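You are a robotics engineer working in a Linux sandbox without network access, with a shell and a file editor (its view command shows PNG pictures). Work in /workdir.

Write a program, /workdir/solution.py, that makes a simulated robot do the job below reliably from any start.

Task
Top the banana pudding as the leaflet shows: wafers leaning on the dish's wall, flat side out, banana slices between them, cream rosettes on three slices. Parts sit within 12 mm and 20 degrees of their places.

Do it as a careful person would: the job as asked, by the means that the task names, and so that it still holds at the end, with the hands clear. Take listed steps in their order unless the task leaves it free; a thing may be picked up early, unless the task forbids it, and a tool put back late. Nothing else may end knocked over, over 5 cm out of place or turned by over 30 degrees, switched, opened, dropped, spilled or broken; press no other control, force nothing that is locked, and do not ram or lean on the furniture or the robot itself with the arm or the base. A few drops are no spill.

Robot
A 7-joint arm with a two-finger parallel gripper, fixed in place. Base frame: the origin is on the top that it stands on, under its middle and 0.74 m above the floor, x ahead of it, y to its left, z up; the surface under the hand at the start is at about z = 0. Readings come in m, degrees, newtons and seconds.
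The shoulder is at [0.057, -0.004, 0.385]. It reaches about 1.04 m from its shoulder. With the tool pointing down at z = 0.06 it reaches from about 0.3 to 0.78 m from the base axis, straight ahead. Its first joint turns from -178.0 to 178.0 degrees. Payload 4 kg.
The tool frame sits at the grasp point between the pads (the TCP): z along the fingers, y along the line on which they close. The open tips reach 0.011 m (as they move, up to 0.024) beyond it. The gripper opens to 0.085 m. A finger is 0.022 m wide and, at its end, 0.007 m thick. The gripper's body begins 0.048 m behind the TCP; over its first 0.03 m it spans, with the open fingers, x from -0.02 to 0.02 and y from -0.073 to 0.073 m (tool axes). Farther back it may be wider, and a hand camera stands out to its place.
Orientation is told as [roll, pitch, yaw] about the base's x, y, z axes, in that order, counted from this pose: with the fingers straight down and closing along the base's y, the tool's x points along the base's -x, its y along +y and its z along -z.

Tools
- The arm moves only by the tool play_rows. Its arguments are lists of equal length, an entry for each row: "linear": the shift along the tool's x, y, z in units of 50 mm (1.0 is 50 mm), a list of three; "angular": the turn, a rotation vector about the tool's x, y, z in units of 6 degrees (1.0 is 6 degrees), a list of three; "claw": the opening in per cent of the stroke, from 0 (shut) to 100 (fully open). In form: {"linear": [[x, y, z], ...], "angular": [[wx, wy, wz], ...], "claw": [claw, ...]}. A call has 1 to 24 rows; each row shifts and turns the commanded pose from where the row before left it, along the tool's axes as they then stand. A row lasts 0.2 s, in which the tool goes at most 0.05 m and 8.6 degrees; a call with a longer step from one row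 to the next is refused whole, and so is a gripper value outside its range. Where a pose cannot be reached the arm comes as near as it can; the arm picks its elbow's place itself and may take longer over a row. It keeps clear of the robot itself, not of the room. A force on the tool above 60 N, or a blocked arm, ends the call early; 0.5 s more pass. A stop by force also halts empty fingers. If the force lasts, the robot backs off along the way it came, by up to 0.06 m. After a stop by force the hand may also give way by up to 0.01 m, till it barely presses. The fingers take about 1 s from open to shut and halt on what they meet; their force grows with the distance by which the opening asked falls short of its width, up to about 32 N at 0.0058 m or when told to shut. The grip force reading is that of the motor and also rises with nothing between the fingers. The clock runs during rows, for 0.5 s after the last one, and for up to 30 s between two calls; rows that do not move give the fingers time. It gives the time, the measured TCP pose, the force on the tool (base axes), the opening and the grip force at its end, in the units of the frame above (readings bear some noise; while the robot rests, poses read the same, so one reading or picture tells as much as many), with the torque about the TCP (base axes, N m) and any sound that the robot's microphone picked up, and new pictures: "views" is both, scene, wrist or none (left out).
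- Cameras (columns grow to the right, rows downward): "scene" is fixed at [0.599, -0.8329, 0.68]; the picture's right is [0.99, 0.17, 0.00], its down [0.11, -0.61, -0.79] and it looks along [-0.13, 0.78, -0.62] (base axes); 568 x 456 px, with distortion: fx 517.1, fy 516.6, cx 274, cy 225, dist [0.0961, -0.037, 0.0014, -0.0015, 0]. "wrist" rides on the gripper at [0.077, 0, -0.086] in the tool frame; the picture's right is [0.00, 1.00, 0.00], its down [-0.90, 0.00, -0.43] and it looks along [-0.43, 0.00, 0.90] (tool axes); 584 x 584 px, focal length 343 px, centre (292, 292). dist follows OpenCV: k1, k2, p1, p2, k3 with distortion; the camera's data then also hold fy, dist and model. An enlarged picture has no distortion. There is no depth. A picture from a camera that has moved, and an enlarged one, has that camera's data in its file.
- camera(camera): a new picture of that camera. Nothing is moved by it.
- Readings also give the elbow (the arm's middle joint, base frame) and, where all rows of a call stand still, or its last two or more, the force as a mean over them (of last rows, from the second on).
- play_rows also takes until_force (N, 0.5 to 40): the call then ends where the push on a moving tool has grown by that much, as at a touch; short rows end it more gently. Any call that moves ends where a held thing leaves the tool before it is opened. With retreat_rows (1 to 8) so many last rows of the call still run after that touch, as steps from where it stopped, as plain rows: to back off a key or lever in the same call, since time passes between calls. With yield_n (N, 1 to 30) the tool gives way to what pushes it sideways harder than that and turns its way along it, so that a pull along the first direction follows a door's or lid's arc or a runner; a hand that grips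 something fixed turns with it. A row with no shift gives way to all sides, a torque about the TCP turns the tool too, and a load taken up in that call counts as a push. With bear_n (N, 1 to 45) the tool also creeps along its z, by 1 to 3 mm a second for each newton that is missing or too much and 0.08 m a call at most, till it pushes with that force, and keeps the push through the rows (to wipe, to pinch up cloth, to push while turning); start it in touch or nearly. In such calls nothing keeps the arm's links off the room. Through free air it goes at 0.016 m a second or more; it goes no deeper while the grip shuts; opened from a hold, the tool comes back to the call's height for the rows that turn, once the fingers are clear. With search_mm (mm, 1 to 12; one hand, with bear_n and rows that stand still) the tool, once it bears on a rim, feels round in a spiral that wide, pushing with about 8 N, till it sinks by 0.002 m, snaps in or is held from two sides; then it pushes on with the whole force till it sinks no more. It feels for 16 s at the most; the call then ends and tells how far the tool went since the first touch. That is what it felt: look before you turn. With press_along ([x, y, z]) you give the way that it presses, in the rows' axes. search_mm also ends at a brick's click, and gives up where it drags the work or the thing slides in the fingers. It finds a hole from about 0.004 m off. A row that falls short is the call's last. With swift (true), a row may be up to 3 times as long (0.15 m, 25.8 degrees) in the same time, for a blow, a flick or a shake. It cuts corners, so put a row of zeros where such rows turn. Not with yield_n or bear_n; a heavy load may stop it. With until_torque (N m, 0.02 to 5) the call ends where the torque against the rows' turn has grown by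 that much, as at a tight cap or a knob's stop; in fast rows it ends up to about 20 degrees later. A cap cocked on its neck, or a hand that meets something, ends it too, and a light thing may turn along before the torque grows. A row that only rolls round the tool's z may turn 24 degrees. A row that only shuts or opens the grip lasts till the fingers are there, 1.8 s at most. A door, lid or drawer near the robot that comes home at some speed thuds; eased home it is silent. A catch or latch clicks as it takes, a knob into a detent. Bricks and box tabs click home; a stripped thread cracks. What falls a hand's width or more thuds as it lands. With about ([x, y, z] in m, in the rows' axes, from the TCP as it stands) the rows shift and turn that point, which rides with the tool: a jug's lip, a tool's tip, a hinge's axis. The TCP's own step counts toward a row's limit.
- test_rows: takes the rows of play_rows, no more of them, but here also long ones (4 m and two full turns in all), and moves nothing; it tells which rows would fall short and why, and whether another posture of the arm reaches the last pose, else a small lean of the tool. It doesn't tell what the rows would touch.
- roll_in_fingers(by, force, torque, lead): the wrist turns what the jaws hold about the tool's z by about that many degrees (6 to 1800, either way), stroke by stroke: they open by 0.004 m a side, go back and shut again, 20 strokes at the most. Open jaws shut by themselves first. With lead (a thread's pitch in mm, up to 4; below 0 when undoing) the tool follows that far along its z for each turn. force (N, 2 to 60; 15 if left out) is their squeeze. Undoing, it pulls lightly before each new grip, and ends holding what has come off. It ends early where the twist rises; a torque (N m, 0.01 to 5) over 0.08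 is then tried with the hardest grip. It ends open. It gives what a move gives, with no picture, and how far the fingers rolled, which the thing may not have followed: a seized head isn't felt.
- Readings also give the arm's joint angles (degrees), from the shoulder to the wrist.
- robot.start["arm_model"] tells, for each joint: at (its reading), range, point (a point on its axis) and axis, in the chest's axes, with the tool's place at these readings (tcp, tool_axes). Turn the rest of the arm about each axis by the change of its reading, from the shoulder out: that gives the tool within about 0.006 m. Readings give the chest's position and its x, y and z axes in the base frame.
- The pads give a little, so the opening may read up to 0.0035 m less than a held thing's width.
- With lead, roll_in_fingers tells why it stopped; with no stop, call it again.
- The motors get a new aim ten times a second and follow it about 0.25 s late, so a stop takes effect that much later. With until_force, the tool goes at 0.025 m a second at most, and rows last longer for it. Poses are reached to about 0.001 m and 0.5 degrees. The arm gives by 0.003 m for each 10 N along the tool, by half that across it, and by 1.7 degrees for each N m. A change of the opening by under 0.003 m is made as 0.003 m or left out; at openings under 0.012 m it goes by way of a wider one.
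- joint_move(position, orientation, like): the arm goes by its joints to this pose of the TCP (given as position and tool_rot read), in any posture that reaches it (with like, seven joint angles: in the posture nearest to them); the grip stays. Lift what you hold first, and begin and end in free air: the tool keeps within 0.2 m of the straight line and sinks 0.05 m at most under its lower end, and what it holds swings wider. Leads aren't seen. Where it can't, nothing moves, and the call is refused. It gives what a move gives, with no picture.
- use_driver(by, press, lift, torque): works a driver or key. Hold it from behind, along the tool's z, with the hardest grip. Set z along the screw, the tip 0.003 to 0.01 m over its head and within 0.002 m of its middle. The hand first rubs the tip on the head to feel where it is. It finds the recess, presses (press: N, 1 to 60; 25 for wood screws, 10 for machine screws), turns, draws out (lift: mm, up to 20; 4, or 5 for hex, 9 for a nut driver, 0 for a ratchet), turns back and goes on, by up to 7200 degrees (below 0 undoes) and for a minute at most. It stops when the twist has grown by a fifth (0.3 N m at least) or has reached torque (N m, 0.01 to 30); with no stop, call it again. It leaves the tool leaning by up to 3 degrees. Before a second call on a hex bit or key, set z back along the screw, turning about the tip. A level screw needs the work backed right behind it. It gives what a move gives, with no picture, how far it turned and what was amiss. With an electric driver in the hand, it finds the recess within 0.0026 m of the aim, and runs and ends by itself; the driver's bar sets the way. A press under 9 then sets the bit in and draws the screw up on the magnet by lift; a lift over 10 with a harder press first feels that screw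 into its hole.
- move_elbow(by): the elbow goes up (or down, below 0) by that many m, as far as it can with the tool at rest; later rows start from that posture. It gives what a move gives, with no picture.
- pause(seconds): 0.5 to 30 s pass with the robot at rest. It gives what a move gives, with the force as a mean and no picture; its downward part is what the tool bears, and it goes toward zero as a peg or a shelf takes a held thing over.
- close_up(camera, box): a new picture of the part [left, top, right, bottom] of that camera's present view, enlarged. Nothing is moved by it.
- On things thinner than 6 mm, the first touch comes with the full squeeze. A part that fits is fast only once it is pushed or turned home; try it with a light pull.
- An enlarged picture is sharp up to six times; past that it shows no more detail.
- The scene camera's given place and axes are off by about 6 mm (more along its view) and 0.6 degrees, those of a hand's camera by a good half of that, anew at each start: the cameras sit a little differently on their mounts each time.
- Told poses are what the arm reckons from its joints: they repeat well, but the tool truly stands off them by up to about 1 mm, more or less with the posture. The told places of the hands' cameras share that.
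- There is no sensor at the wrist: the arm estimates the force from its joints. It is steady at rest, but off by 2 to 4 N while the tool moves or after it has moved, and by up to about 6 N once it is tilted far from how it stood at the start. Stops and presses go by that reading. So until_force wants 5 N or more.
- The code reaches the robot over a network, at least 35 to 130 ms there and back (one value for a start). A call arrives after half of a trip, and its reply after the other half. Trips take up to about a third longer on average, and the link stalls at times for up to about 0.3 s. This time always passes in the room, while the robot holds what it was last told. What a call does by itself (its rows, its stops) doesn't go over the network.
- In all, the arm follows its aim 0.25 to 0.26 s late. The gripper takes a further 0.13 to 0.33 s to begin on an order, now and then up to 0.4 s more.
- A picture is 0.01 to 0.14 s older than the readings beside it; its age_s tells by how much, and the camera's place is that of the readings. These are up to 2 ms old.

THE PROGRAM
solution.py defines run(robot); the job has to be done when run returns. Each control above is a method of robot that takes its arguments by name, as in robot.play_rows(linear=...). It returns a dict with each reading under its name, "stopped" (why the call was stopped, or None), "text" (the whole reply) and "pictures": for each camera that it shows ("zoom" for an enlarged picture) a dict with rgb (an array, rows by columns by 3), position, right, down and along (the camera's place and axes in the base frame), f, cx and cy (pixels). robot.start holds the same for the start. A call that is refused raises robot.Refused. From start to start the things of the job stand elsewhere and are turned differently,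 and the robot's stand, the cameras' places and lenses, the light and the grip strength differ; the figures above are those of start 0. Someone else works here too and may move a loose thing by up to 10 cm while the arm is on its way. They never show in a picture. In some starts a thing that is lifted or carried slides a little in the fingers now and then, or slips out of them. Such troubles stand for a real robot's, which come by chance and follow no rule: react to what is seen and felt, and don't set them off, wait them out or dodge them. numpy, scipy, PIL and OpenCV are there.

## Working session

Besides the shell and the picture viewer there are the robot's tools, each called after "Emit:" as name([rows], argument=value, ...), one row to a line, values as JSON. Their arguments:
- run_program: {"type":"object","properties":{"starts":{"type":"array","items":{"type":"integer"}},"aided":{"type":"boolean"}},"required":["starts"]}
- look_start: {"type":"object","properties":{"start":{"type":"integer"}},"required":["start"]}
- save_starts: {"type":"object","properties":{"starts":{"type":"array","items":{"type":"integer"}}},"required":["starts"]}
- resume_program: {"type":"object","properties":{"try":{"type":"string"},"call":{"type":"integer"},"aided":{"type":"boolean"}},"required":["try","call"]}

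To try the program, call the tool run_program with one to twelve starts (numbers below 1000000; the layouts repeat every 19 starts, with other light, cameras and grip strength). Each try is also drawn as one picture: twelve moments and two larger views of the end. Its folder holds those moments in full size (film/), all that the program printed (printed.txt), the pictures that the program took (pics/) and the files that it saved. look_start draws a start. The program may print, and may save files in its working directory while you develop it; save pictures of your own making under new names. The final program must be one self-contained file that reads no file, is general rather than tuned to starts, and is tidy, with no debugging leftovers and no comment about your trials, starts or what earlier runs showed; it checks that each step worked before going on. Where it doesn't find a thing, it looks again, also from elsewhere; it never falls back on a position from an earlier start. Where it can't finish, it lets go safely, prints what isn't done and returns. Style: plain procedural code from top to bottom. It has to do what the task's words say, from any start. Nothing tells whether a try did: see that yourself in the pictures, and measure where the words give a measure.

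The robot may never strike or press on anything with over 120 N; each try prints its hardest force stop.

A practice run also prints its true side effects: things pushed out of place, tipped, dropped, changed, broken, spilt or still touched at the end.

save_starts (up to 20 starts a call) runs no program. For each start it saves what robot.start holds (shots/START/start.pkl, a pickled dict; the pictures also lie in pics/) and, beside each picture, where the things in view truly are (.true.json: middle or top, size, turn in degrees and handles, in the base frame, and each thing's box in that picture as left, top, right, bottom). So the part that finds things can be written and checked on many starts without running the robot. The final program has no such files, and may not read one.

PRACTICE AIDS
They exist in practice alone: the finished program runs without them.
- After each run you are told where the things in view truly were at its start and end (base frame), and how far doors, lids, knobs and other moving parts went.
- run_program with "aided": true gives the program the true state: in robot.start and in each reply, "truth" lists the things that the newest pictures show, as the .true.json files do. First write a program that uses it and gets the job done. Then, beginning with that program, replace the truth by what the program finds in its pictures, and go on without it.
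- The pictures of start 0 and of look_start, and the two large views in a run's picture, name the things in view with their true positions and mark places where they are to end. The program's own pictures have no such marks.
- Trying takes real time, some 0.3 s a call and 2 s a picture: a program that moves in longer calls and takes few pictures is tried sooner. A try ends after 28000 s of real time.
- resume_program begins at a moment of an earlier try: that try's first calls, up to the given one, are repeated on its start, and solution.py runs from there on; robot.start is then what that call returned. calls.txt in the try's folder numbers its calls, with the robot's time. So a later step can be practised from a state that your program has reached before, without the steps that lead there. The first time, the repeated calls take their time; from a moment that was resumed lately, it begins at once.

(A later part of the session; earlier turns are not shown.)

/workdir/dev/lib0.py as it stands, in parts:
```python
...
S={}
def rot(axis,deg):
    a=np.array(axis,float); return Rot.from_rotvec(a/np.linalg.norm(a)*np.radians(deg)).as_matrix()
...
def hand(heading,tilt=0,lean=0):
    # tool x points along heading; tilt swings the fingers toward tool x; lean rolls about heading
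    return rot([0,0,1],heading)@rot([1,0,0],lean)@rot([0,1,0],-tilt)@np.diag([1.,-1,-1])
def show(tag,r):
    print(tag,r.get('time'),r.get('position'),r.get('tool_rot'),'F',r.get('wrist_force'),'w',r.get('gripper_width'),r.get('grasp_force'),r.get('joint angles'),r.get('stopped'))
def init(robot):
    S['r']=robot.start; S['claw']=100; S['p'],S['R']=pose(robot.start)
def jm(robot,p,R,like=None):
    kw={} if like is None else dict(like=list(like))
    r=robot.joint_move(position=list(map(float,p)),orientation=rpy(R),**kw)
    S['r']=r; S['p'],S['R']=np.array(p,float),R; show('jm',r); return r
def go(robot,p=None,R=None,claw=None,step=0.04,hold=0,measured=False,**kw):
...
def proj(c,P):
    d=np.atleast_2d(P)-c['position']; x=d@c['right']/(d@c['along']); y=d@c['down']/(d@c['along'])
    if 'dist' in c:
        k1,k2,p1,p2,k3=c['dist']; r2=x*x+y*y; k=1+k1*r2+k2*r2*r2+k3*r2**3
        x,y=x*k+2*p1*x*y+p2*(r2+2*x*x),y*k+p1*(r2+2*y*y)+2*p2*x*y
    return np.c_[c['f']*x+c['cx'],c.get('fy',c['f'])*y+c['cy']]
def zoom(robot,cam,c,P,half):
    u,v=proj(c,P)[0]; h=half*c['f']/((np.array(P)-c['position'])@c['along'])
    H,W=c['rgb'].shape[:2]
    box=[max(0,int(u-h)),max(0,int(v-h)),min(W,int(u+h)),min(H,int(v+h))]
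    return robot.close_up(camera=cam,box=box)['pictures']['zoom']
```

Emit:
run_program(starts=[0])

```text
start 0: the program ran to its end; ended at 28 s after 27 calls; force stops 0; side effects: none; picture: runs/004_start0/film.png
truly, at the start (base frame, m): large wafer middle [0.336, 0.194, 0.034], turned -45.0 degrees; thick banana slice middle [0.59, -0.272, 0.022], turned -45.0 degrees; large wafer middle [0.389, 0.141, 0.034], turned -45.0 degrees; thick banana slice middle [0.64, -0.322, 0.022], turned 10.0 degrees; large wafer middle [0.442, 0.088, 0.034], turned -45.0 degrees; thick banana slice middle [0.689, -0.371, 0.022], turned 65.0 degrees; large wafer middle [0.265, 0.124, 0.034], turned -45.0 degrees; thick banana slice middle [0.643, -0.219, 0.022], turned 120.0 degrees; large wafer middle [0.318, 0.071, 0.034], turned -45.0 degrees; thick banana slice middle [0.693, -0.269, 0.022], turned 175.0 degrees; large wafer middle [0.371, 0.018, 0.034], turned -45.0 degrees; thick banana slice middle [0.767, -0.32, 0.022], turned 56.0 degrees; frozen cream rosette middle [0.711, -0.152, 0.028], turned -45.0 degrees; frozen cream rosette middle [0.76, -0.202, 0.028], turned -45.0 degrees; frozen cream rosette middle [0.81, -0.251, 0.028], turned -45.0 degrees; pudding dish middle [0.534, -0.074, 0.041], turned -45.0 degrees
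truly, at the end (base frame, m): large wafer middle [0.336, 0.194, 0.034], turned -45.0 degrees; thick banana slice middle [0.59, -0.272, 0.022], turned -45.0 degrees; large wafer middle [0.389, 0.141, 0.034], turned -45.0 degrees; thick banana slice middle [0.64, -0.322, 0.022], turned 10.0 degrees; large wafer middle [0.442, 0.088, 0.034], turned -45.0 degrees; thick banana slice middle [0.689, -0.371, 0.022], turned 65.0 degrees; large wafer middle [0.265, 0.124, 0.034], turned -45.0 degrees; thick banana slice middle [0.643, -0.219, 0.022], turned 120.0 degrees; large wafer middle [0.318, 0.071, 0.034], turned -45.0 degrees; thick banana slice middle [0.693, -0.269, 0.022], turned 175.0 degrees; large wafer middle [0.371, 0.018, 0.034], turned -45.0 degrees; thick banana slice middle [0.767, -0.32, 0.022], turned 56.0 degrees; frozen cream rosette middle [0.711, -0.152, 0.028], turned -45.0 degrees; frozen cream rosette middle [0.76, -0.202, 0.028], turned -45.0 degrees; frozen cream rosette middle [0.81, -0.251, 0.028], turned -45.0 degrees; pudding dish middle [0.534, -0.074, 0.041], turned -45.0 degrees
jm 7.2 [0.5339, -0.0742, 0.25] [0.2, -0.1, 135.2] F [-0.1, 0.3, 0.6] w 0.0852 0.1 [23.1, 40.2, 53.1, 94.4, -35.0, 63.7, -5.1] None
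time: 7.2
position: [0.5339, -0.0742, 0.25]
tool_rot: [0.2, -0.1, 135.2]
wrist_force: [-0.1, 0.3, 0.6]
ft_torque: [0.2, 0.07, 0.13]
gripper_width: 0.0852
grasp_force: 0.1
joint angles: [23.1, 40.2, 53.1, 94.4, -35.0, 63.7, -5.1]
elbow: [0.317, 0.1011, 0.703]
chest position: [-0.0, -0.0, 0.3846]
chest axes: [[1.0, 0.0, 0.0], [0.0, 1.0, 0.0], [0.0, 0.0, 1.0]]
dict_keys(['stopped', 'text', 'time', 'position', 'tool_rot', 'wrist_force', 'ft_torque', 'gripper_width', 'grasp_force', 'joint angles', 'elbow', 'chest position', 'chest axes', 'pictures'])
taken dict_keys(['stopped', 'text', 'taken', 'pictures'])
go 8.8 [0.5332, -0.0747, 0.1498] [0.0, 0.0, 135.0] F [0.4, 0.8, 1.2] w 0.0852 0.1 [19.1, 48.5, 46.1, 100.1, -43.9, 51.1, 1.5] None
     err [-0.8 -0.7 -0.2] [ 0.  0. -0.]
go 11.0 [0.5336, -0.0743, 0.1498] [0.0, 0.0, 135.0] F [0.2, 0.8, 0.6] w 0.0252 0.0 [19.2, 48.5, 46.1, 100.1, -43.9, 51.1, 1.4] None
     err [-0.4 -0.3 -0.2] [ 0.  0. -0.]
go 13.5 [0.5336, -0.0743, 0.1497] [0.0, 0.0, 135.0] F [0.1, 0.9, 0.5] w 0.0852 0.1 [19.2, 48.5, 46.0, 100.1, -43.9, 51.1, 1.4] None
     err [-0.4 -0.3 -0.3] [ 0.  0. -0.]
go 16.8 [0.6045, -0.0742, 0.2504] [0.1, -19.9, 44.9] F [0.3, 0.7, 0.0] w 0.0852 0.0 [16.3, 46.1, 59.4, 93.2, -63.6, 70.5, -73.6] None
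     err [-0.2107 -0.2     0.4   ] [-0.0041  0.1372 -0.0659]
go 20.4 [0.3783, 0.0825, 0.151] [0.0, 0.0, 135.1] F [1.1, 0.6, 1.1] w 0.0852 0.1 [47.2, 35.8, 45.6, 129.0, -48.2, 34.1, -9.6] None
     err [-0.1365  0.9365  1.    ] [0.  0.  0.1]
go 21.8 [0.4423, 0.0888, 0.0997] [0.1, -0.1, 134.9] F [0.0, 0.5, 0.6] w 0.0852 0.1 [40.3, 47.0, 40.0, 118.2, -54.2, 35.4, -7.0] None
     err [ 0.2239  0.1654 -0.3   ] [ 0.0001  0.1414 -0.0999]
go 25.2 [0.6757, -0.214, 0.1998] [-0.2, 20.1, 159.8] F [-0.1, -0.4, -0.5] w 0.0852 0.2 [1.5, 48.9, 37.5, 83.9, -45.1, 40.6, 31.9] None
     err [ 0.2786  1.4214 -0.2   ] [ 0.1421 -0.1585 -0.1314]
go 27.6 [0.8098, -0.2511, 0.0802] [-0.1, 30.0, 160.1] F [0.9, -0.2, 1.1] w 0.0852 0.1 [-5.2, 70.3, 31.2, 61.5, -54.3, 29.3, 32.3] None
     err [ 0.0284 -0.3233  0.2   ] [ 0.0814 -0.0295  0.15  ]
```

```bash
cd /workdir; ls runs/004_start0/pics; cat runs/004_start0/calls.txt; cat > dev/mont.py <<'E'
import sys,cv2,glob,numpy as np
out=sys.argv[1]; cols=int(sys.argv[2]); size=int(sys.argv[3]); fs=sys.argv[4:]
g=[]
for f in fs:
    im=cv2.imread(f); h,w=im.shape[:2]; k=size/max(h,w)
    im=cv2.resize(im,(int(w*k),int(h*k)),interpolation=cv2.INTER_AREA)
    c=np.zeros((size,size,3),np.uint8); c[:im.shape[0],:im.shape[1]]=im
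    p=f.split('/'); cv2.putText(c,(p[1] if len(p)>2 else '')+' '+p[-1][:-4],(4,14),0,0.45,(0,255,255),1); g.append(c)
while len(g)%cols: g.append(g[0]*0)
cv2.imwrite(out,np.vstack([np.hstack(g[i:i+cols]) for i in range(0,len(g),cols)]))
E
f=$(ls runs/004_start0/pics/*.png | grep -v 000_); python3 dev/mont.py tmp/a.png 3 560 $(echo "$f" | head -9); python3 dev/mont.py tmp/b.png 3 560 $(echo "$f" | tail -n +10)
```

```text
000_scene.json
000_scene.png
000_wrist.json
000_wrist.png
003_wrist.json
003_wrist.png
004_zoom.json
004_zoom.png
005_zoom.json
005_zoom.png
007_wrist.json
007_wrist.png
009_wrist.json
009_wrist.png
010_zoom.json
010_zoom.png
014_wrist.json
014_wrist.png
015_zoom.json
015_zoom.png
016_zoom.json
016_zoom.png
017_zoom.json
017_zoom.png
020_wrist.json
020_wrist.png
021_zoom.json
021_zoom.png
023_wrist.json
023_wrist.png
024_zoom.json
024_zoom.png
026_wrist.json
026_wrist.png
029_wrist.json
029_wrist.png
030_zoom.json
030_zoom.png
031_zoom.json
031_zoom.png
1 7.2 s joint_move
2 7.3 s camera
3 7.3 s close_up
4 7.4 s close_up
5 8.8 s play_rows
6 8.8 s camera
7 11.0 s play_rows
8 11.0 s camera
9 11.1 s close_up
10 13.5 s play_rows
11 16.8 s play_rows
12 16.9 s camera
13 16.9 s close_up
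14 17.0 s close_up
15 17.0 s close_up
16 20.4 s play_rows
17 20.4 s camera
18 20.5 s close_up
19 21.8 s play_rows
20 21.9 s camera
21 21.9 s close_up
22 25.2 s play_rows
23 25.3 s camera
24 27.6 s play_rows
25 27.6 s camera
26 27.7 s close_up
27 27.7 s close_up
```

View /workdir/tmp/a.png

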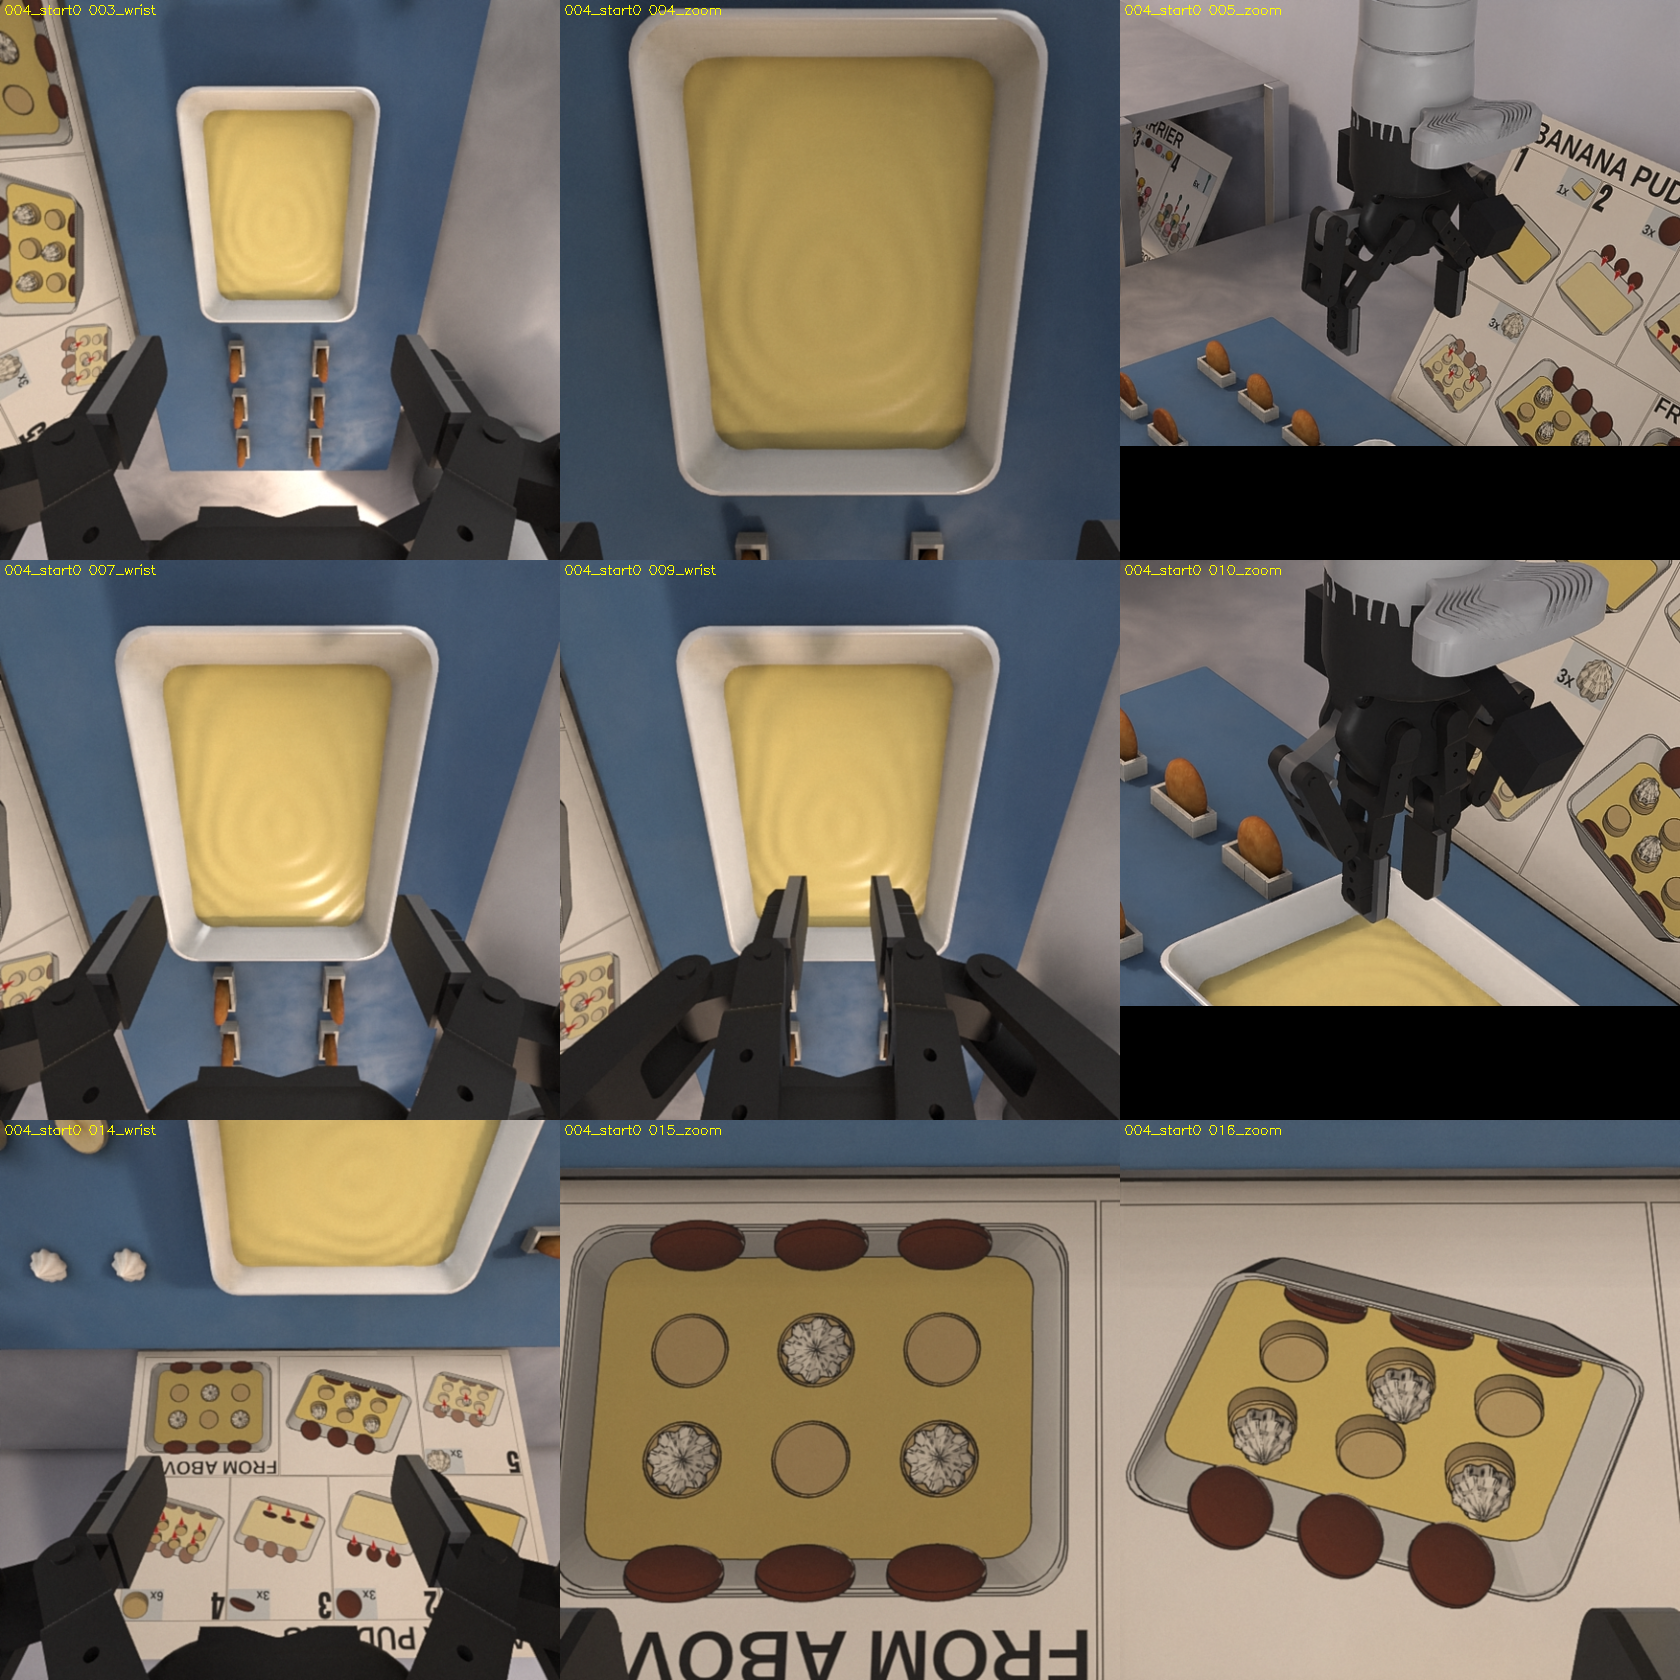

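View /workdir/tmp/b.png

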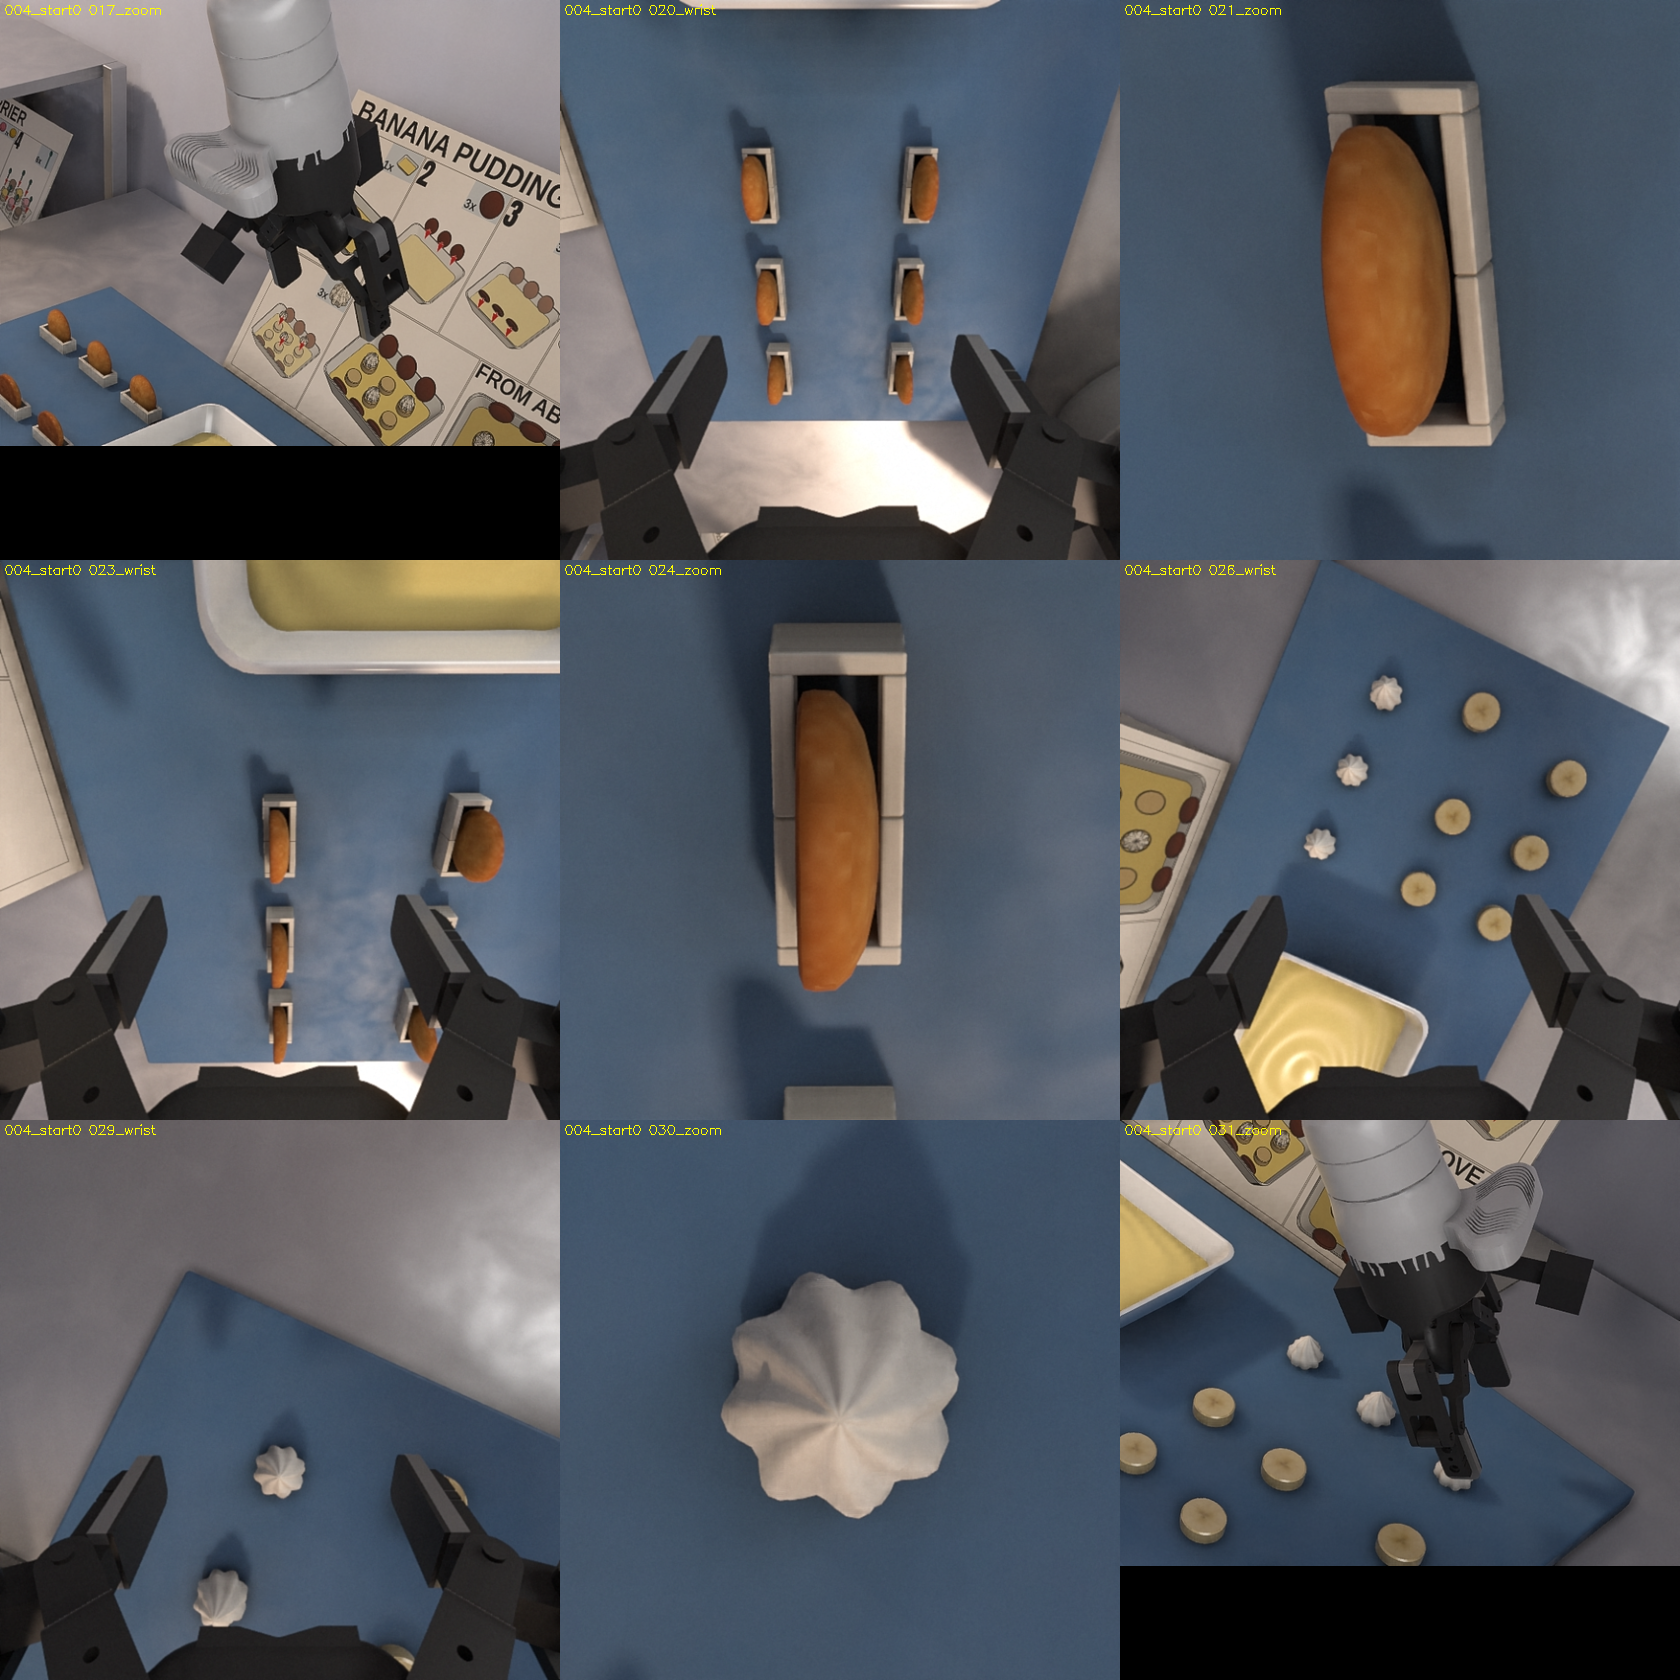

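```bash
cd /workdir; cat > dev/util.py <<'E'
import json,cv2,numpy as np
def load(f):
    c=json.load(open(f[:-4]+'.json'))
    for k in ('position','right','down','along'): c[k]=np.array(c[k])
    c['rgb']=cv2.imread(f)[:,:,::-1].copy(); return c
E
python3 - <<'E'
import sys; sys.path.insert(0,'dev')
from util import *; from lib0 import *
D=np.array([0.534,-0.074,0.0]); A=rot([0,0,1],-45)
c=load('runs/004_start0/pics/015_zoom.png')
best=None
def rect(c,o,a,b,w,h,k):
    X,Y=np.meshgrid((np.arange(int(w*k))-w*k/2)/k,(h*k/2-np.arange(int(h*k)))/k)
    P=o+X.reshape(-1,1)*a+Y.reshape(-1,1)*b
    uv=proj(c,P).astype(np.float32).reshape(X.shape+(2,))
    return cv2.remap(c['rgb'],uv[...,0],uv[...,1],cv2.INTER_CUBIC)
t=np.radians(55)
b=A@np.array([0,np.cos(t),np.sin(t)]); a=A[:,0]
im=rect(c,D+A@np.array([0.125,0.175,0])+0.07*b,a,b,0.18,0.15,6000)
cv2.imwrite('tmp/a.png',im[:,:,::-1])
ims=[]
for f in ['004_zoom','007_wrist']:
    c=load(f'runs/004_start0/pics/{f}.png')
    ims.append(rect(c,D+[0,0,0.066],A[:,0],A[:,1],0.24,0.18,4000))
cv2.imwrite('tmp/b.png',np.vstack(ims)[:,:,::-1])
E
```

```text
(no output)
```

View /workdir/tmp/a.png

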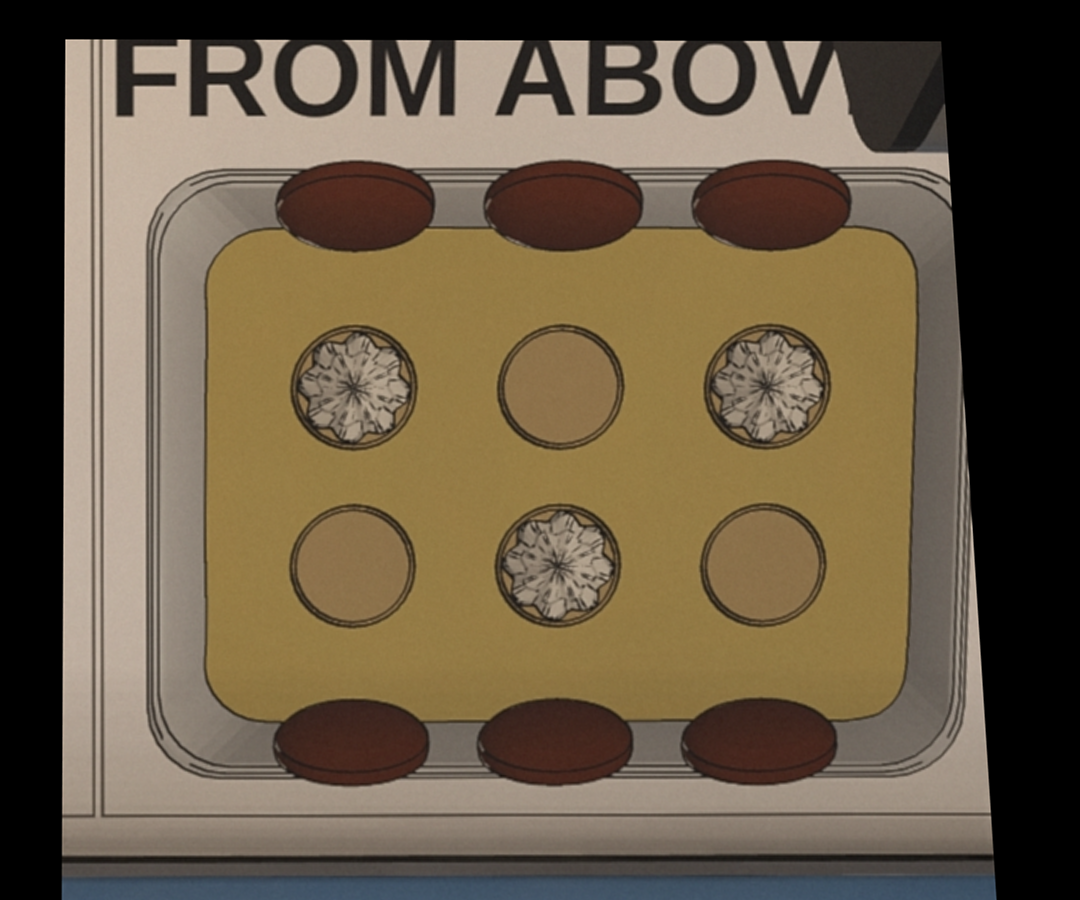

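View /workdir/tmp/b.png

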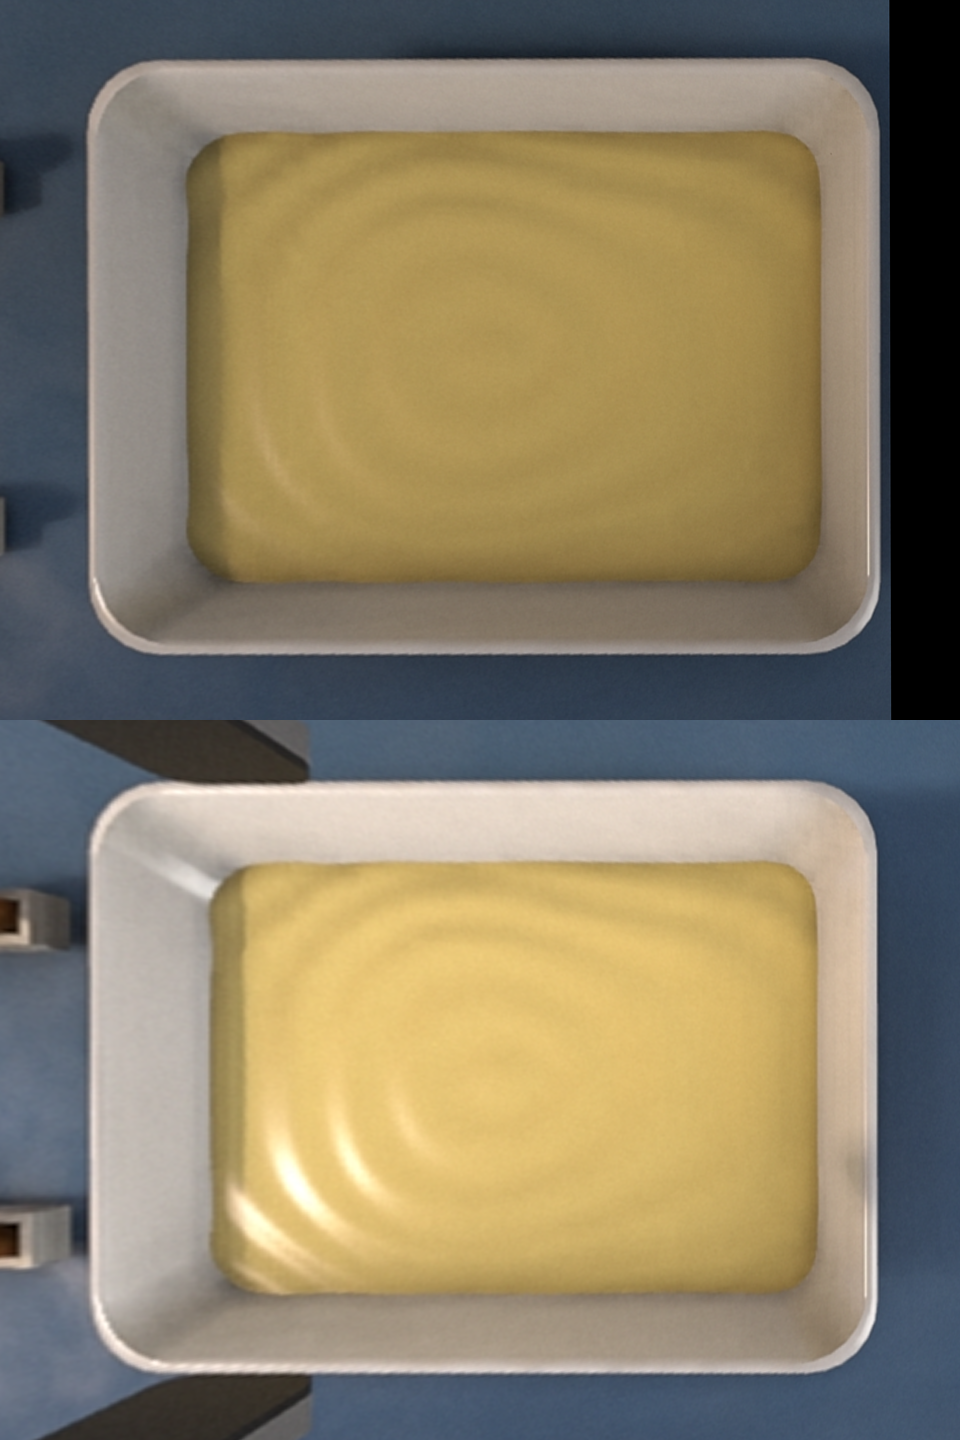

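```bash
cd /workdir; cat > dev/e2.py <<'E'
def grip(robot,mm,hold=0):
    S['claw']=mm/0.85
    r=robot.play_rows(linear=[[0,0,0]]*(1+hold),angular=[[0,0,0]]*(1+hold),claw=[S['claw']]*(1+hold)); S['r']=r; show('grip %.1f'%mm,r); return r
def tr(r,name):
    print('   truth',[(t['centre'],t['yaw'],t['tilt'],t['foot_top_z']) for t in r.get('truth',[]) if name in t['name']])
def run(robot):
    init(robot)
    sc=robot.start['pictures']['scene']
    D=np.array([0.5338,-0.0742,0.0]); A=rot([0,0,1],-45)
    W=lambda u,v,z: D+A@np.array([u,v,z])
    jm(robot,W(0,0,0.25),hand(-45),like=[8,30,0,80,0,70,40])
    for side,u0,u1,w in ((1,-0.18,0.05,8),(-1,-0.18,0.05,0)):
        go(robot,W(u0,side*0.05,0.12),hand(-45),claw=30)
        go(robot,W(u0,side*0.05,0.065),step=0.02,hold=1)
        grip(robot,w,2)
        zoom(robot,'scene',sc,W(u0,side*0.05,0.045),0.05)
        go(robot,W(u0,side*0.05,0.13),step=0.02)
        c=robot.camera(camera='wrist')['pictures']['wrist']; zoom(robot,'wrist',c,S['p']+0.025*S['R'][:,2],0.035)
        t=np.radians(30); up=A@np.array([0,side*np.sin(t),np.cos(t)]); nin=A@np.array([0,-side*np.cos(t),np.sin(t)])
        P=W(u1,side*0.0605,0.048)+up*(0.0185+0.0305+0.001)+nin*(0.0048+0.001)
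        go(robot,P+[0,0,0.035],hand(-45,0,-30*side))
        go(robot,P,step=0.01,hold=2)
        zoom(robot,'scene',sc,W(u1,side*0.065,0.07),0.05)
        grip(robot,18,1)
        go(robot,P+up*0.05,step=0.015)
        r=zoom(robot,'scene',sc,W(u1,side*0.065,0.07),0.05)
        tr(robot.camera(camera='wrist'),'wafer')
        go(robot,W(0,0,0.15),hand(-45))
    for (u0,v0,u1,v1,w,tilt) in ((0.18,-0.1,0.05,0.022,28.5,0),(0.25,-0.1,0.0,-0.022,26,0),(0.32,-0.1,-0.05,0.022,0,15)):
        R=hand(-45,tilt); off=-0.024*R[:,2]+np.array([0,0,0.002+0.011*np.sin(np.radians(tilt))])
        go(robot,W(u0,v0,0.1)+off,R,claw=50)
        go(robot,W(u0,v0,0.016)+off,step=0.02,hold=1)
        grip(robot,w,2)
        zoom(robot,'scene',sc,W(u0,v0,0.025),0.05)
        go(robot,W(u0,v0,0.1)+off,step=0.02)
        c=robot.camera(camera='wrist')['pictures']['wrist']; zoom(robot,'wrist',c,S['p']+0.025*S['R'][:,2],0.035)
        go(robot,W(u1,v1,0.1)+off)
        go(robot,W(u1,v1,0.049)+off,step=0.015,hold=2)
        grip(robot,37,1)
        go(robot,W(u1,v1,0.1)+off,step=0.015)
        tr(robot.camera(camera='wrist'),'slice')
    for (u0,v0,u1,v1,w,tilt) in ((0.18,0.07,0.05,0.022,22.5,0),(0.25,0.07,0.0,-0.022,0,15),(0.32,0.07,-0.05,0.022,21,30)):
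        R=hand(-20,tilt); off=-0.024*R[:,2]+np.array([0,0,0.0015+0.011*np.sin(np.radians(tilt))])+R[:,0]*0.005*tilt/30*[1,1,0]
        go(robot,W(u0,v0,0.1)+off,R,claw=50)
        go(robot,W(u0,v0,0.016)+off,step=0.02,hold=1)
        grip(robot,w,2)
        zoom(robot,'scene',sc,W(u0,v0,0.025),0.05)
        go(robot,W(u0,v0,0.1)+off,step=0.02)
        c=robot.camera(camera='wrist')['pictures']['wrist']; zoom(robot,'wrist',c,S['p']+0.025*S['R'][:,2],0.035)
        go(robot,W(u1,v1,0.1)+off)
        go(robot,W(u1,v1,0.060)+off,step=0.015,hold=2)
        grip(robot,33,1)
        go(robot,W(u1,v1,0.1)+off,step=0.015)
        tr(robot.camera(camera='wrist'),'rosette')
    go(robot,W(0,0,0.2),hand(-45,20),claw=100)
    r=robot.camera(camera='wrist'); tr(r,'')
    zoom(robot,'scene',sc,W(0,0,0.05),0.11)
E
cat dev/lib0.py dev/e2.py > solution.py
```

```text
(no output)
```

Emit:
run_program(starts=[0], aided=true)

```text
start 0: the program ran to its end; ended at 128 s after 106 calls; force stops 0; side effects: pd slice2 broken; pd wafer5 broken; picture: runs/005_start0/film.png
truly, at the start (base frame, m): large wafer middle [0.336, 0.194, 0.034], turned -45.0 degrees; thick banana slice middle [0.59, -0.272, 0.022], turned -45.0 degrees; large wafer middle [0.389, 0.141, 0.034], turned -45.0 degrees; thick banana slice middle [0.64, -0.322, 0.022], turned 10.0 degrees; large wafer middle [0.442, 0.088, 0.034], turned -45.0 degrees; thick banana slice middle [0.689, -0.371, 0.022], turned 65.0 degrees; large wafer middle [0.265, 0.124, 0.034], turned -45.0 degrees; thick banana slice middle [0.643, -0.219, 0.022], turned 120.0 degrees; large wafer middle [0.318, 0.071, 0.034], turned -45.0 degrees; thick banana slice middle [0.693, -0.269, 0.022], turned 175.0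 degrees; large wafer middle [0.371, 0.018, 0.034], turned -45.0 degrees; thick banana slice middle [0.767, -0.32, 0.022], turned 56.0 degrees; frozen cream rosette middle [0.711, -0.152, 0.028], turned -45.0 degrees; frozen cream rosette middle [0.76, -0.202, 0.028], turned -45.0 degrees; frozen cream rosette middle [0.81, -0.251, 0.028], turned -45.0 degrees; pudding dish middle [0.534, -0.074, 0.041], turned -45.0 degrees
truly, at the end (base frame, m): large wafer middle [0.336, 0.194, 0.034], turned -45.0 degrees; thick banana slice middle [0.585, -0.094, 0.052], turned -45.0 degrees; large wafer middle [0.389, 0.141, 0.034], turned -45.0 degrees; thick banana slice middle [0.518, -0.09, 0.052], turned 6.0 degrees; large wafer middle [0.616, -0.064, 0.064], turned -45.0 degrees; thick banana slice middle [0.514, -0.024, 0.052], turned 60.0 degrees; large wafer middle [0.265, 0.124, 0.034], turned -45.0 degrees; thick banana slice middle [0.643, -0.219, 0.022], turned 120.0 degrees; large wafer middle [0.318, 0.071, 0.034], turned -45.0 degrees; thick banana slice middle [0.693, -0.269, 0.022], turned 175.0 degrees; large wafer middle [0.521, -0.156, 0.063], turned -45.0 degrees; thick banana slice middle [0.767, -0.32, 0.022], turned 56.0 degrees; frozen cream rosette middle [0.584, -0.094, 0.069], turned -44.0 degrees; frozen cream rosette middle [0.518, -0.088, 0.069], turned -43.0 degrees; frozen cream rosette middle [0.515, -0.023, 0.069], turned -45.0 degrees; pudding dish middle [0.534, -0.074, 0.041], turned -45.0 degrees
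154] [ 0.1029  0.2818 -0.1   ]
go 115.2 [0.8027, -0.2487, 0.0443] [0.0, 29.9, 159.8] F [0.8, -0.5, -0.4] w 0.0425 0.1 [-5.0, 73.1, 30.6, 62.7, -59.2, 26.4, 36.5] None
     err [ 0.3357 -0.3466  0.5154] [ 0.0344  0.0939 -0.2   ]
grip 21.0 117.2 [0.8018, -0.249, 0.0445] [0.0, 29.9, 159.9] F [0.4, 0.4, 0.0] w 0.0247 14.2 [-5.1, 73.0, 30.4, 62.9, -59.3, 26.2, 36.7] None
go 118.7 [0.8025, -0.2485, 0.1284] [0.0, 29.9, 159.8] F [1.2, -0.4, -0.2] w 0.0247 14.6 [-2.7, 66.0, 36.1, 64.1, -55.6, 33.8, 32.2] None
     err [ 0.1357 -0.1466  0.6154] [ 0.0344  0.0939 -0.2   ]
go 121.6 [0.5063, -0.021, 0.1285] [0.0, 29.9, 159.9] F [1.4, -0.1, 1.4] w 0.0247 14.1 [-12.9, 43.2, -25.6, 133.4, -52.6, -36.1, 32.0] None
     err [-0.4937 -0.3349  0.7154] [ 0.0343  0.0939 -0.1   ]
go 123.1 [0.5065, -0.0206, 0.0881] [0.0, 29.9, 159.9] F [0.4, -0.3, 0.7] w 0.0247 14.4 [-13.1, 51.3, -25.8, 133.1, -45.6, -42.7, 26.3] None
     err [-0.2937  0.0651  0.3154] [ 0.0343  0.0939 -0.1   ]
grip 33.0 124.5 [0.5065, -0.0207, 0.0882] [0.0, 29.9, 159.9] F [0.4, -0.1, 0.7] w 0.0329 0.1 [-13.1, 51.3, -25.8, 133.1, -45.6, -42.7, 26.3] None
go 125.6 [0.5061, -0.0209, 0.128] [0.0, 30.0, 159.9] F [0.2, -0.1, 1.4] w 0.0329 0.0 [-12.9, 43.3, -25.6, 133.5, -52.2, -36.3, 31.7] None
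     err [-0.6937 -0.2349  0.2154] [-0.  -0.  -0.1]
   truth [([0.584, -0.094, 0.069], -44.0, 0, [0.057, 0.082]), ([0.518, -0.088, 0.069], -43.0, 0, [0.057, 0.082]), ([0.515, -0.023, 0.069], -45.0, 0, [0.057, 0.082])]
go 127.7 [0.533, -0.0743, 0.2005] [-0.3, 19.9, 134.9] F [0.4, 0.2, -0.8] w 0.0852 0.1 [-19.1, 33.8, -26.6, 113.1, -123.2, -34.9, 85.6] None
     err [-0.8 -0.1  0.5] [ 0.27   -0.1289  0.0024]
   truth [([0.336, 0.194, 0.034], -45.0, 90, [0.016, 0.053]), ([0.585, -0.094, 0.052], -45.0, 0, [0.046, 0.057]), ([0.389, 0.141, 0.034], -45.0, 90, [0.016, 0.053]), ([0.518, -0.09, 0.052], 6.0, 0, [0.046, 0.057]), ([0.616, -0.064, 0.064], -45.0, 63, [0.045, 0.083]), ([0.514, -0.024, 0.052], 60.0, 0, [0.046, 0.057]), ([0.265, 0.124, 0.034], -45.0, 90, [0.016, 0.053]), ([0.643, -0.219, 0.022], 120.0, 0, [0.016, 0.027]), ([0.318, 0.071, 0.034], -45.0, 90, [0.016, 0.053]), ([0.693, -0.269, 0.022], 175.0, 0, [0.016, 0.027]), ([0.521, -0.156, 0.063], -45.0, 64, [0.044, 0.081]), ([0.767, -0.32, 0.022], 56.0, 0, [0.016, 0.027]), ([0.584, -0.094, 0.069], -44.0, 0, [0.057, 0.082]), ([0.518, -0.088, 0.069], -43.0, 0, [0.057, 0.082]), ([0.515, -0.023, 0.069], -45.0, 0, [0.057, 0.082]), ([0.534, -0.074, 0.041], -45.0, 0, [0.016, 0.066])]
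```

```bash
cd /workdir; grep -E "grip|truth" runs/005_start0/printed.txt | cut -c1-260; python3 dev/mont.py tmp/a.png 5 340 runs/005_start0/pics/*zoom.png
```

```text
grip 8.0 12.2 [0.4415, 0.0885, 0.0645] [0.2, 0.0, 134.9] F [-0.5, 0.1, 1.1] w 0.0072 13.9 [37.2, 51.0, 35.1, 118.4, -60.4, 30.9, -1.9] None
grip 18.0 20.3 [0.626, -0.0526, 0.0944] [30.0, 0.1, 134.9] F [0.0, 0.5, -0.1] w 0.0175 0.0 [20.8, 78.6, 52.5, 47.2, -28.5, 87.8, -32.9] None
   truth [([0.336, 0.194, 0.034], -45.0, 90, [0.016, 0.053]), ([0.389, 0.141, 0.034], -45.0, 90, [0.016, 0.053]), ([0.616, -0.064, 0.064], -45.0, 63, [0.045, 0.083]), ([0.265, 0.124, 0.034], -45.0, 90, [0.016, 0.053]), ([0.318, 0.071, 0.034], -45.0, 90, [0.016
grip 0.0 29.8 [0.3709, 0.0183, 0.0647] [0.0, -0.1, 135.1] F [-0.2, -1.1, 0.8] w 0.0043 28.4 [18.0, 45.2, 20.2, 133.1, -76.0, 14.7, 27.3] None
grip 18.0 36.4 [0.5118, -0.1668, 0.0931] [-29.8, -0.1, 135.1] F [0.3, 0.0, 0.7] w 0.018 0.1 [-25.1, 51.6, 20.5, 108.5, -73.8, 47.9, 57.4] None
   truth [([0.336, 0.194, 0.034], -45.0, 90, [0.016, 0.053]), ([0.389, 0.141, 0.034], -45.0, 90, [0.016, 0.053]), ([0.616, -0.064, 0.064], -45.0, 63, [0.045, 0.083]), ([0.265, 0.124, 0.034], -45.0, 90, [0.016, 0.053]), ([0.318, 0.071, 0.034], -45.0, 90, [0.016
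grip 28.5 46.1 [0.59, -0.2718, 0.0415] [0.0, 0.2, 135.1] F [0.1, -0.1, 0.4] w 0.0293 0.6 [-7.3, 68.7, 41.5, 73.8, -48.7, 55.2, 13.0] None
grip 37.0 52.4 [0.5838, -0.0939, 0.0755] [0.0, 0.2, 135.1] F [-0.4, 0.5, 1.5] w 0.0372 0.1 [13.8, 60.4, 42.7, 89.7, -49.9, 50.2, 2.8] None
   truth [([0.585, -0.094, 0.052], -45.0, 0, [0.046, 0.057]), ([0.64, -0.322, 0.022], 10.0, 0, [0.016, 0.027]), ([0.689, -0.371, 0.022], 65.0, 0, [0.016, 0.027]), ([0.643, -0.219, 0.022], 120.0, 0, [0.016, 0.027]), ([0.693, -0.269, 0.022], 175.0, 0, [0.016, 0.
grip 26.0 58.9 [0.6391, -0.3216, 0.0422] [0.0, 0.0, 135.0] F [0.2, -0.9, 1.7] w 0.0252 3.3 [-13.7, 75.7, 43.8, 52.9, -47.3, 65.8, 5.9] None
grip 37.0 67.1 [0.5175, -0.0899, 0.0748] [0.0, 0.0, 135.0] F [-0.6, -0.1, -0.8] w 0.0367 0.0 [14.7, 55.5, 41.2, 103.9, -53.5, 42.4, 11.7] None
   truth [([0.585, -0.094, 0.052], -45.0, 0, [0.046, 0.057]), ([0.518, -0.09, 0.052], 6.0, 0, [0.046, 0.057]), ([0.689, -0.371, 0.022], 65.0, 0, [0.016, 0.027]), ([0.643, -0.219, 0.022], 120.0, 0, [0.016, 0.027]), ([0.693, -0.269, 0.022], 175.0, 0, [0.016, 0.0
grip 0.0 75.8 [0.6848, -0.3674, 0.045] [0.0, 15.1, 135.1] F [1.0, -0.5, 1.4] w 0.0108 31.0 [-11.8, 74.9, 44.0, 58.0, -51.6, 48.3, 9.9] None
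grip 37.0 83.5 [0.509, -0.0195, 0.0771] [0.0, 15.0, 135.0] F [-0.8, 0.9, -0.1] w 0.0365 0.0 [29.6, 50.8, 35.2, 118.1, -64.7, 16.2, 9.8] None
   truth [([0.585, -0.094, 0.052], -45.0, 0, [0.046, 0.057]), ([0.518, -0.09, 0.052], 6.0, 0, [0.046, 0.057]), ([0.514, -0.024, 0.052], 60.0, 0, [0.046, 0.057]), ([0.643, -0.219, 0.022], 120.0, 0, [0.016, 0.027]), ([0.693, -0.269, 0.022], 175.0, 0, [0.016, 0.0
grip 22.5 90.4 [0.7104, -0.1522, 0.0419] [-0.1, -0.1, 160.1] F [0.3, -0.6, -0.6] w 0.0247 7.9 [0.4, 75.5, 39.8, 50.6, -43.1, 65.5, 12.7] None
grip 33.0 96.5 [0.5839, -0.094, 0.0856] [-0.1, -0.1, 160.0] F [0.1, -0.2, 0.8] w 0.0329 0.1 [11.6, 58.0, 38.7, 89.3, -44.6, 49.1, 24.4] None
   truth [([0.584, -0.094, 0.069], -44.0, 0, [0.057, 0.082]), ([0.76, -0.202, 0.028], -45.0, 0, [0.016, 0.041]), ([0.81, -0.251, 0.028], -45.0, 0, [0.016, 0.041])]
grip 0.0 103.0 [0.7564, -0.201, 0.0438] [0.0, 15.0, 160.0] F [0.2, -0.3, 0.5] w 0.0247 31.9 [-0.8, 73.2, 37.6, 58.6, -48.7, 46.1, 21.6] None
grip 33.0 109.8 [0.5151, -0.088, 0.0878] [0.0, 15.0, 160.0] F [0.0, -0.6, 0.2] w 0.0331 0.2 [-0.8, 44.3, 11.8, 119.3, -66.8, 5.7, 54.3] None
   truth [([0.584, -0.094, 0.069], -44.0, 0, [0.057, 0.082]), ([0.518, -0.088, 0.069], -43.0, 0, [0.057, 0.082]), ([0.81, -0.251, 0.028], -45.0, 0, [0.016, 0.041])]
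grip 21.0 117.2 [0.8018, -0.249, 0.0445] [0.0, 29.9, 159.9] F [0.4, 0.4, 0.0] w 0.0247 14.2 [-5.1, 73.0, 30.4, 62.9, -59.3, 26.2, 36.7] None
grip 33.0 124.5 [0.5065, -0.0207, 0.0882] [0.0, 29.9, 159.9] F [0.4, -0.1, 0.7] w 0.0329 0.1 [-13.1, 51.3, -25.8, 133.1, -45.6, -42.7, 26.3] None
   truth [([0.584, -0.094, 0.069], -44.0, 0, [0.057, 0.082]), ([0.518, -0.088, 0.069], -43.0, 0, [0.057, 0.082]), ([0.515, -0.023, 0.069], -45.0, 0, [0.057, 0.082])]
   truth [([0.336, 0.194, 0.034], -45.0, 90, [0.016, 0.053]), ([0.585, -0.094, 0.052], -45.0, 0, [0.046, 0.057]), ([0.389, 0.141, 0.034], -45.0, 90, [0.016, 0.053]), ([0.518, -0.09, 0.052], 6.0, 0, [0.046, 0.057]), ([0.616, -0.064, 0.064], -45.0, 63, [0.045, 0
```

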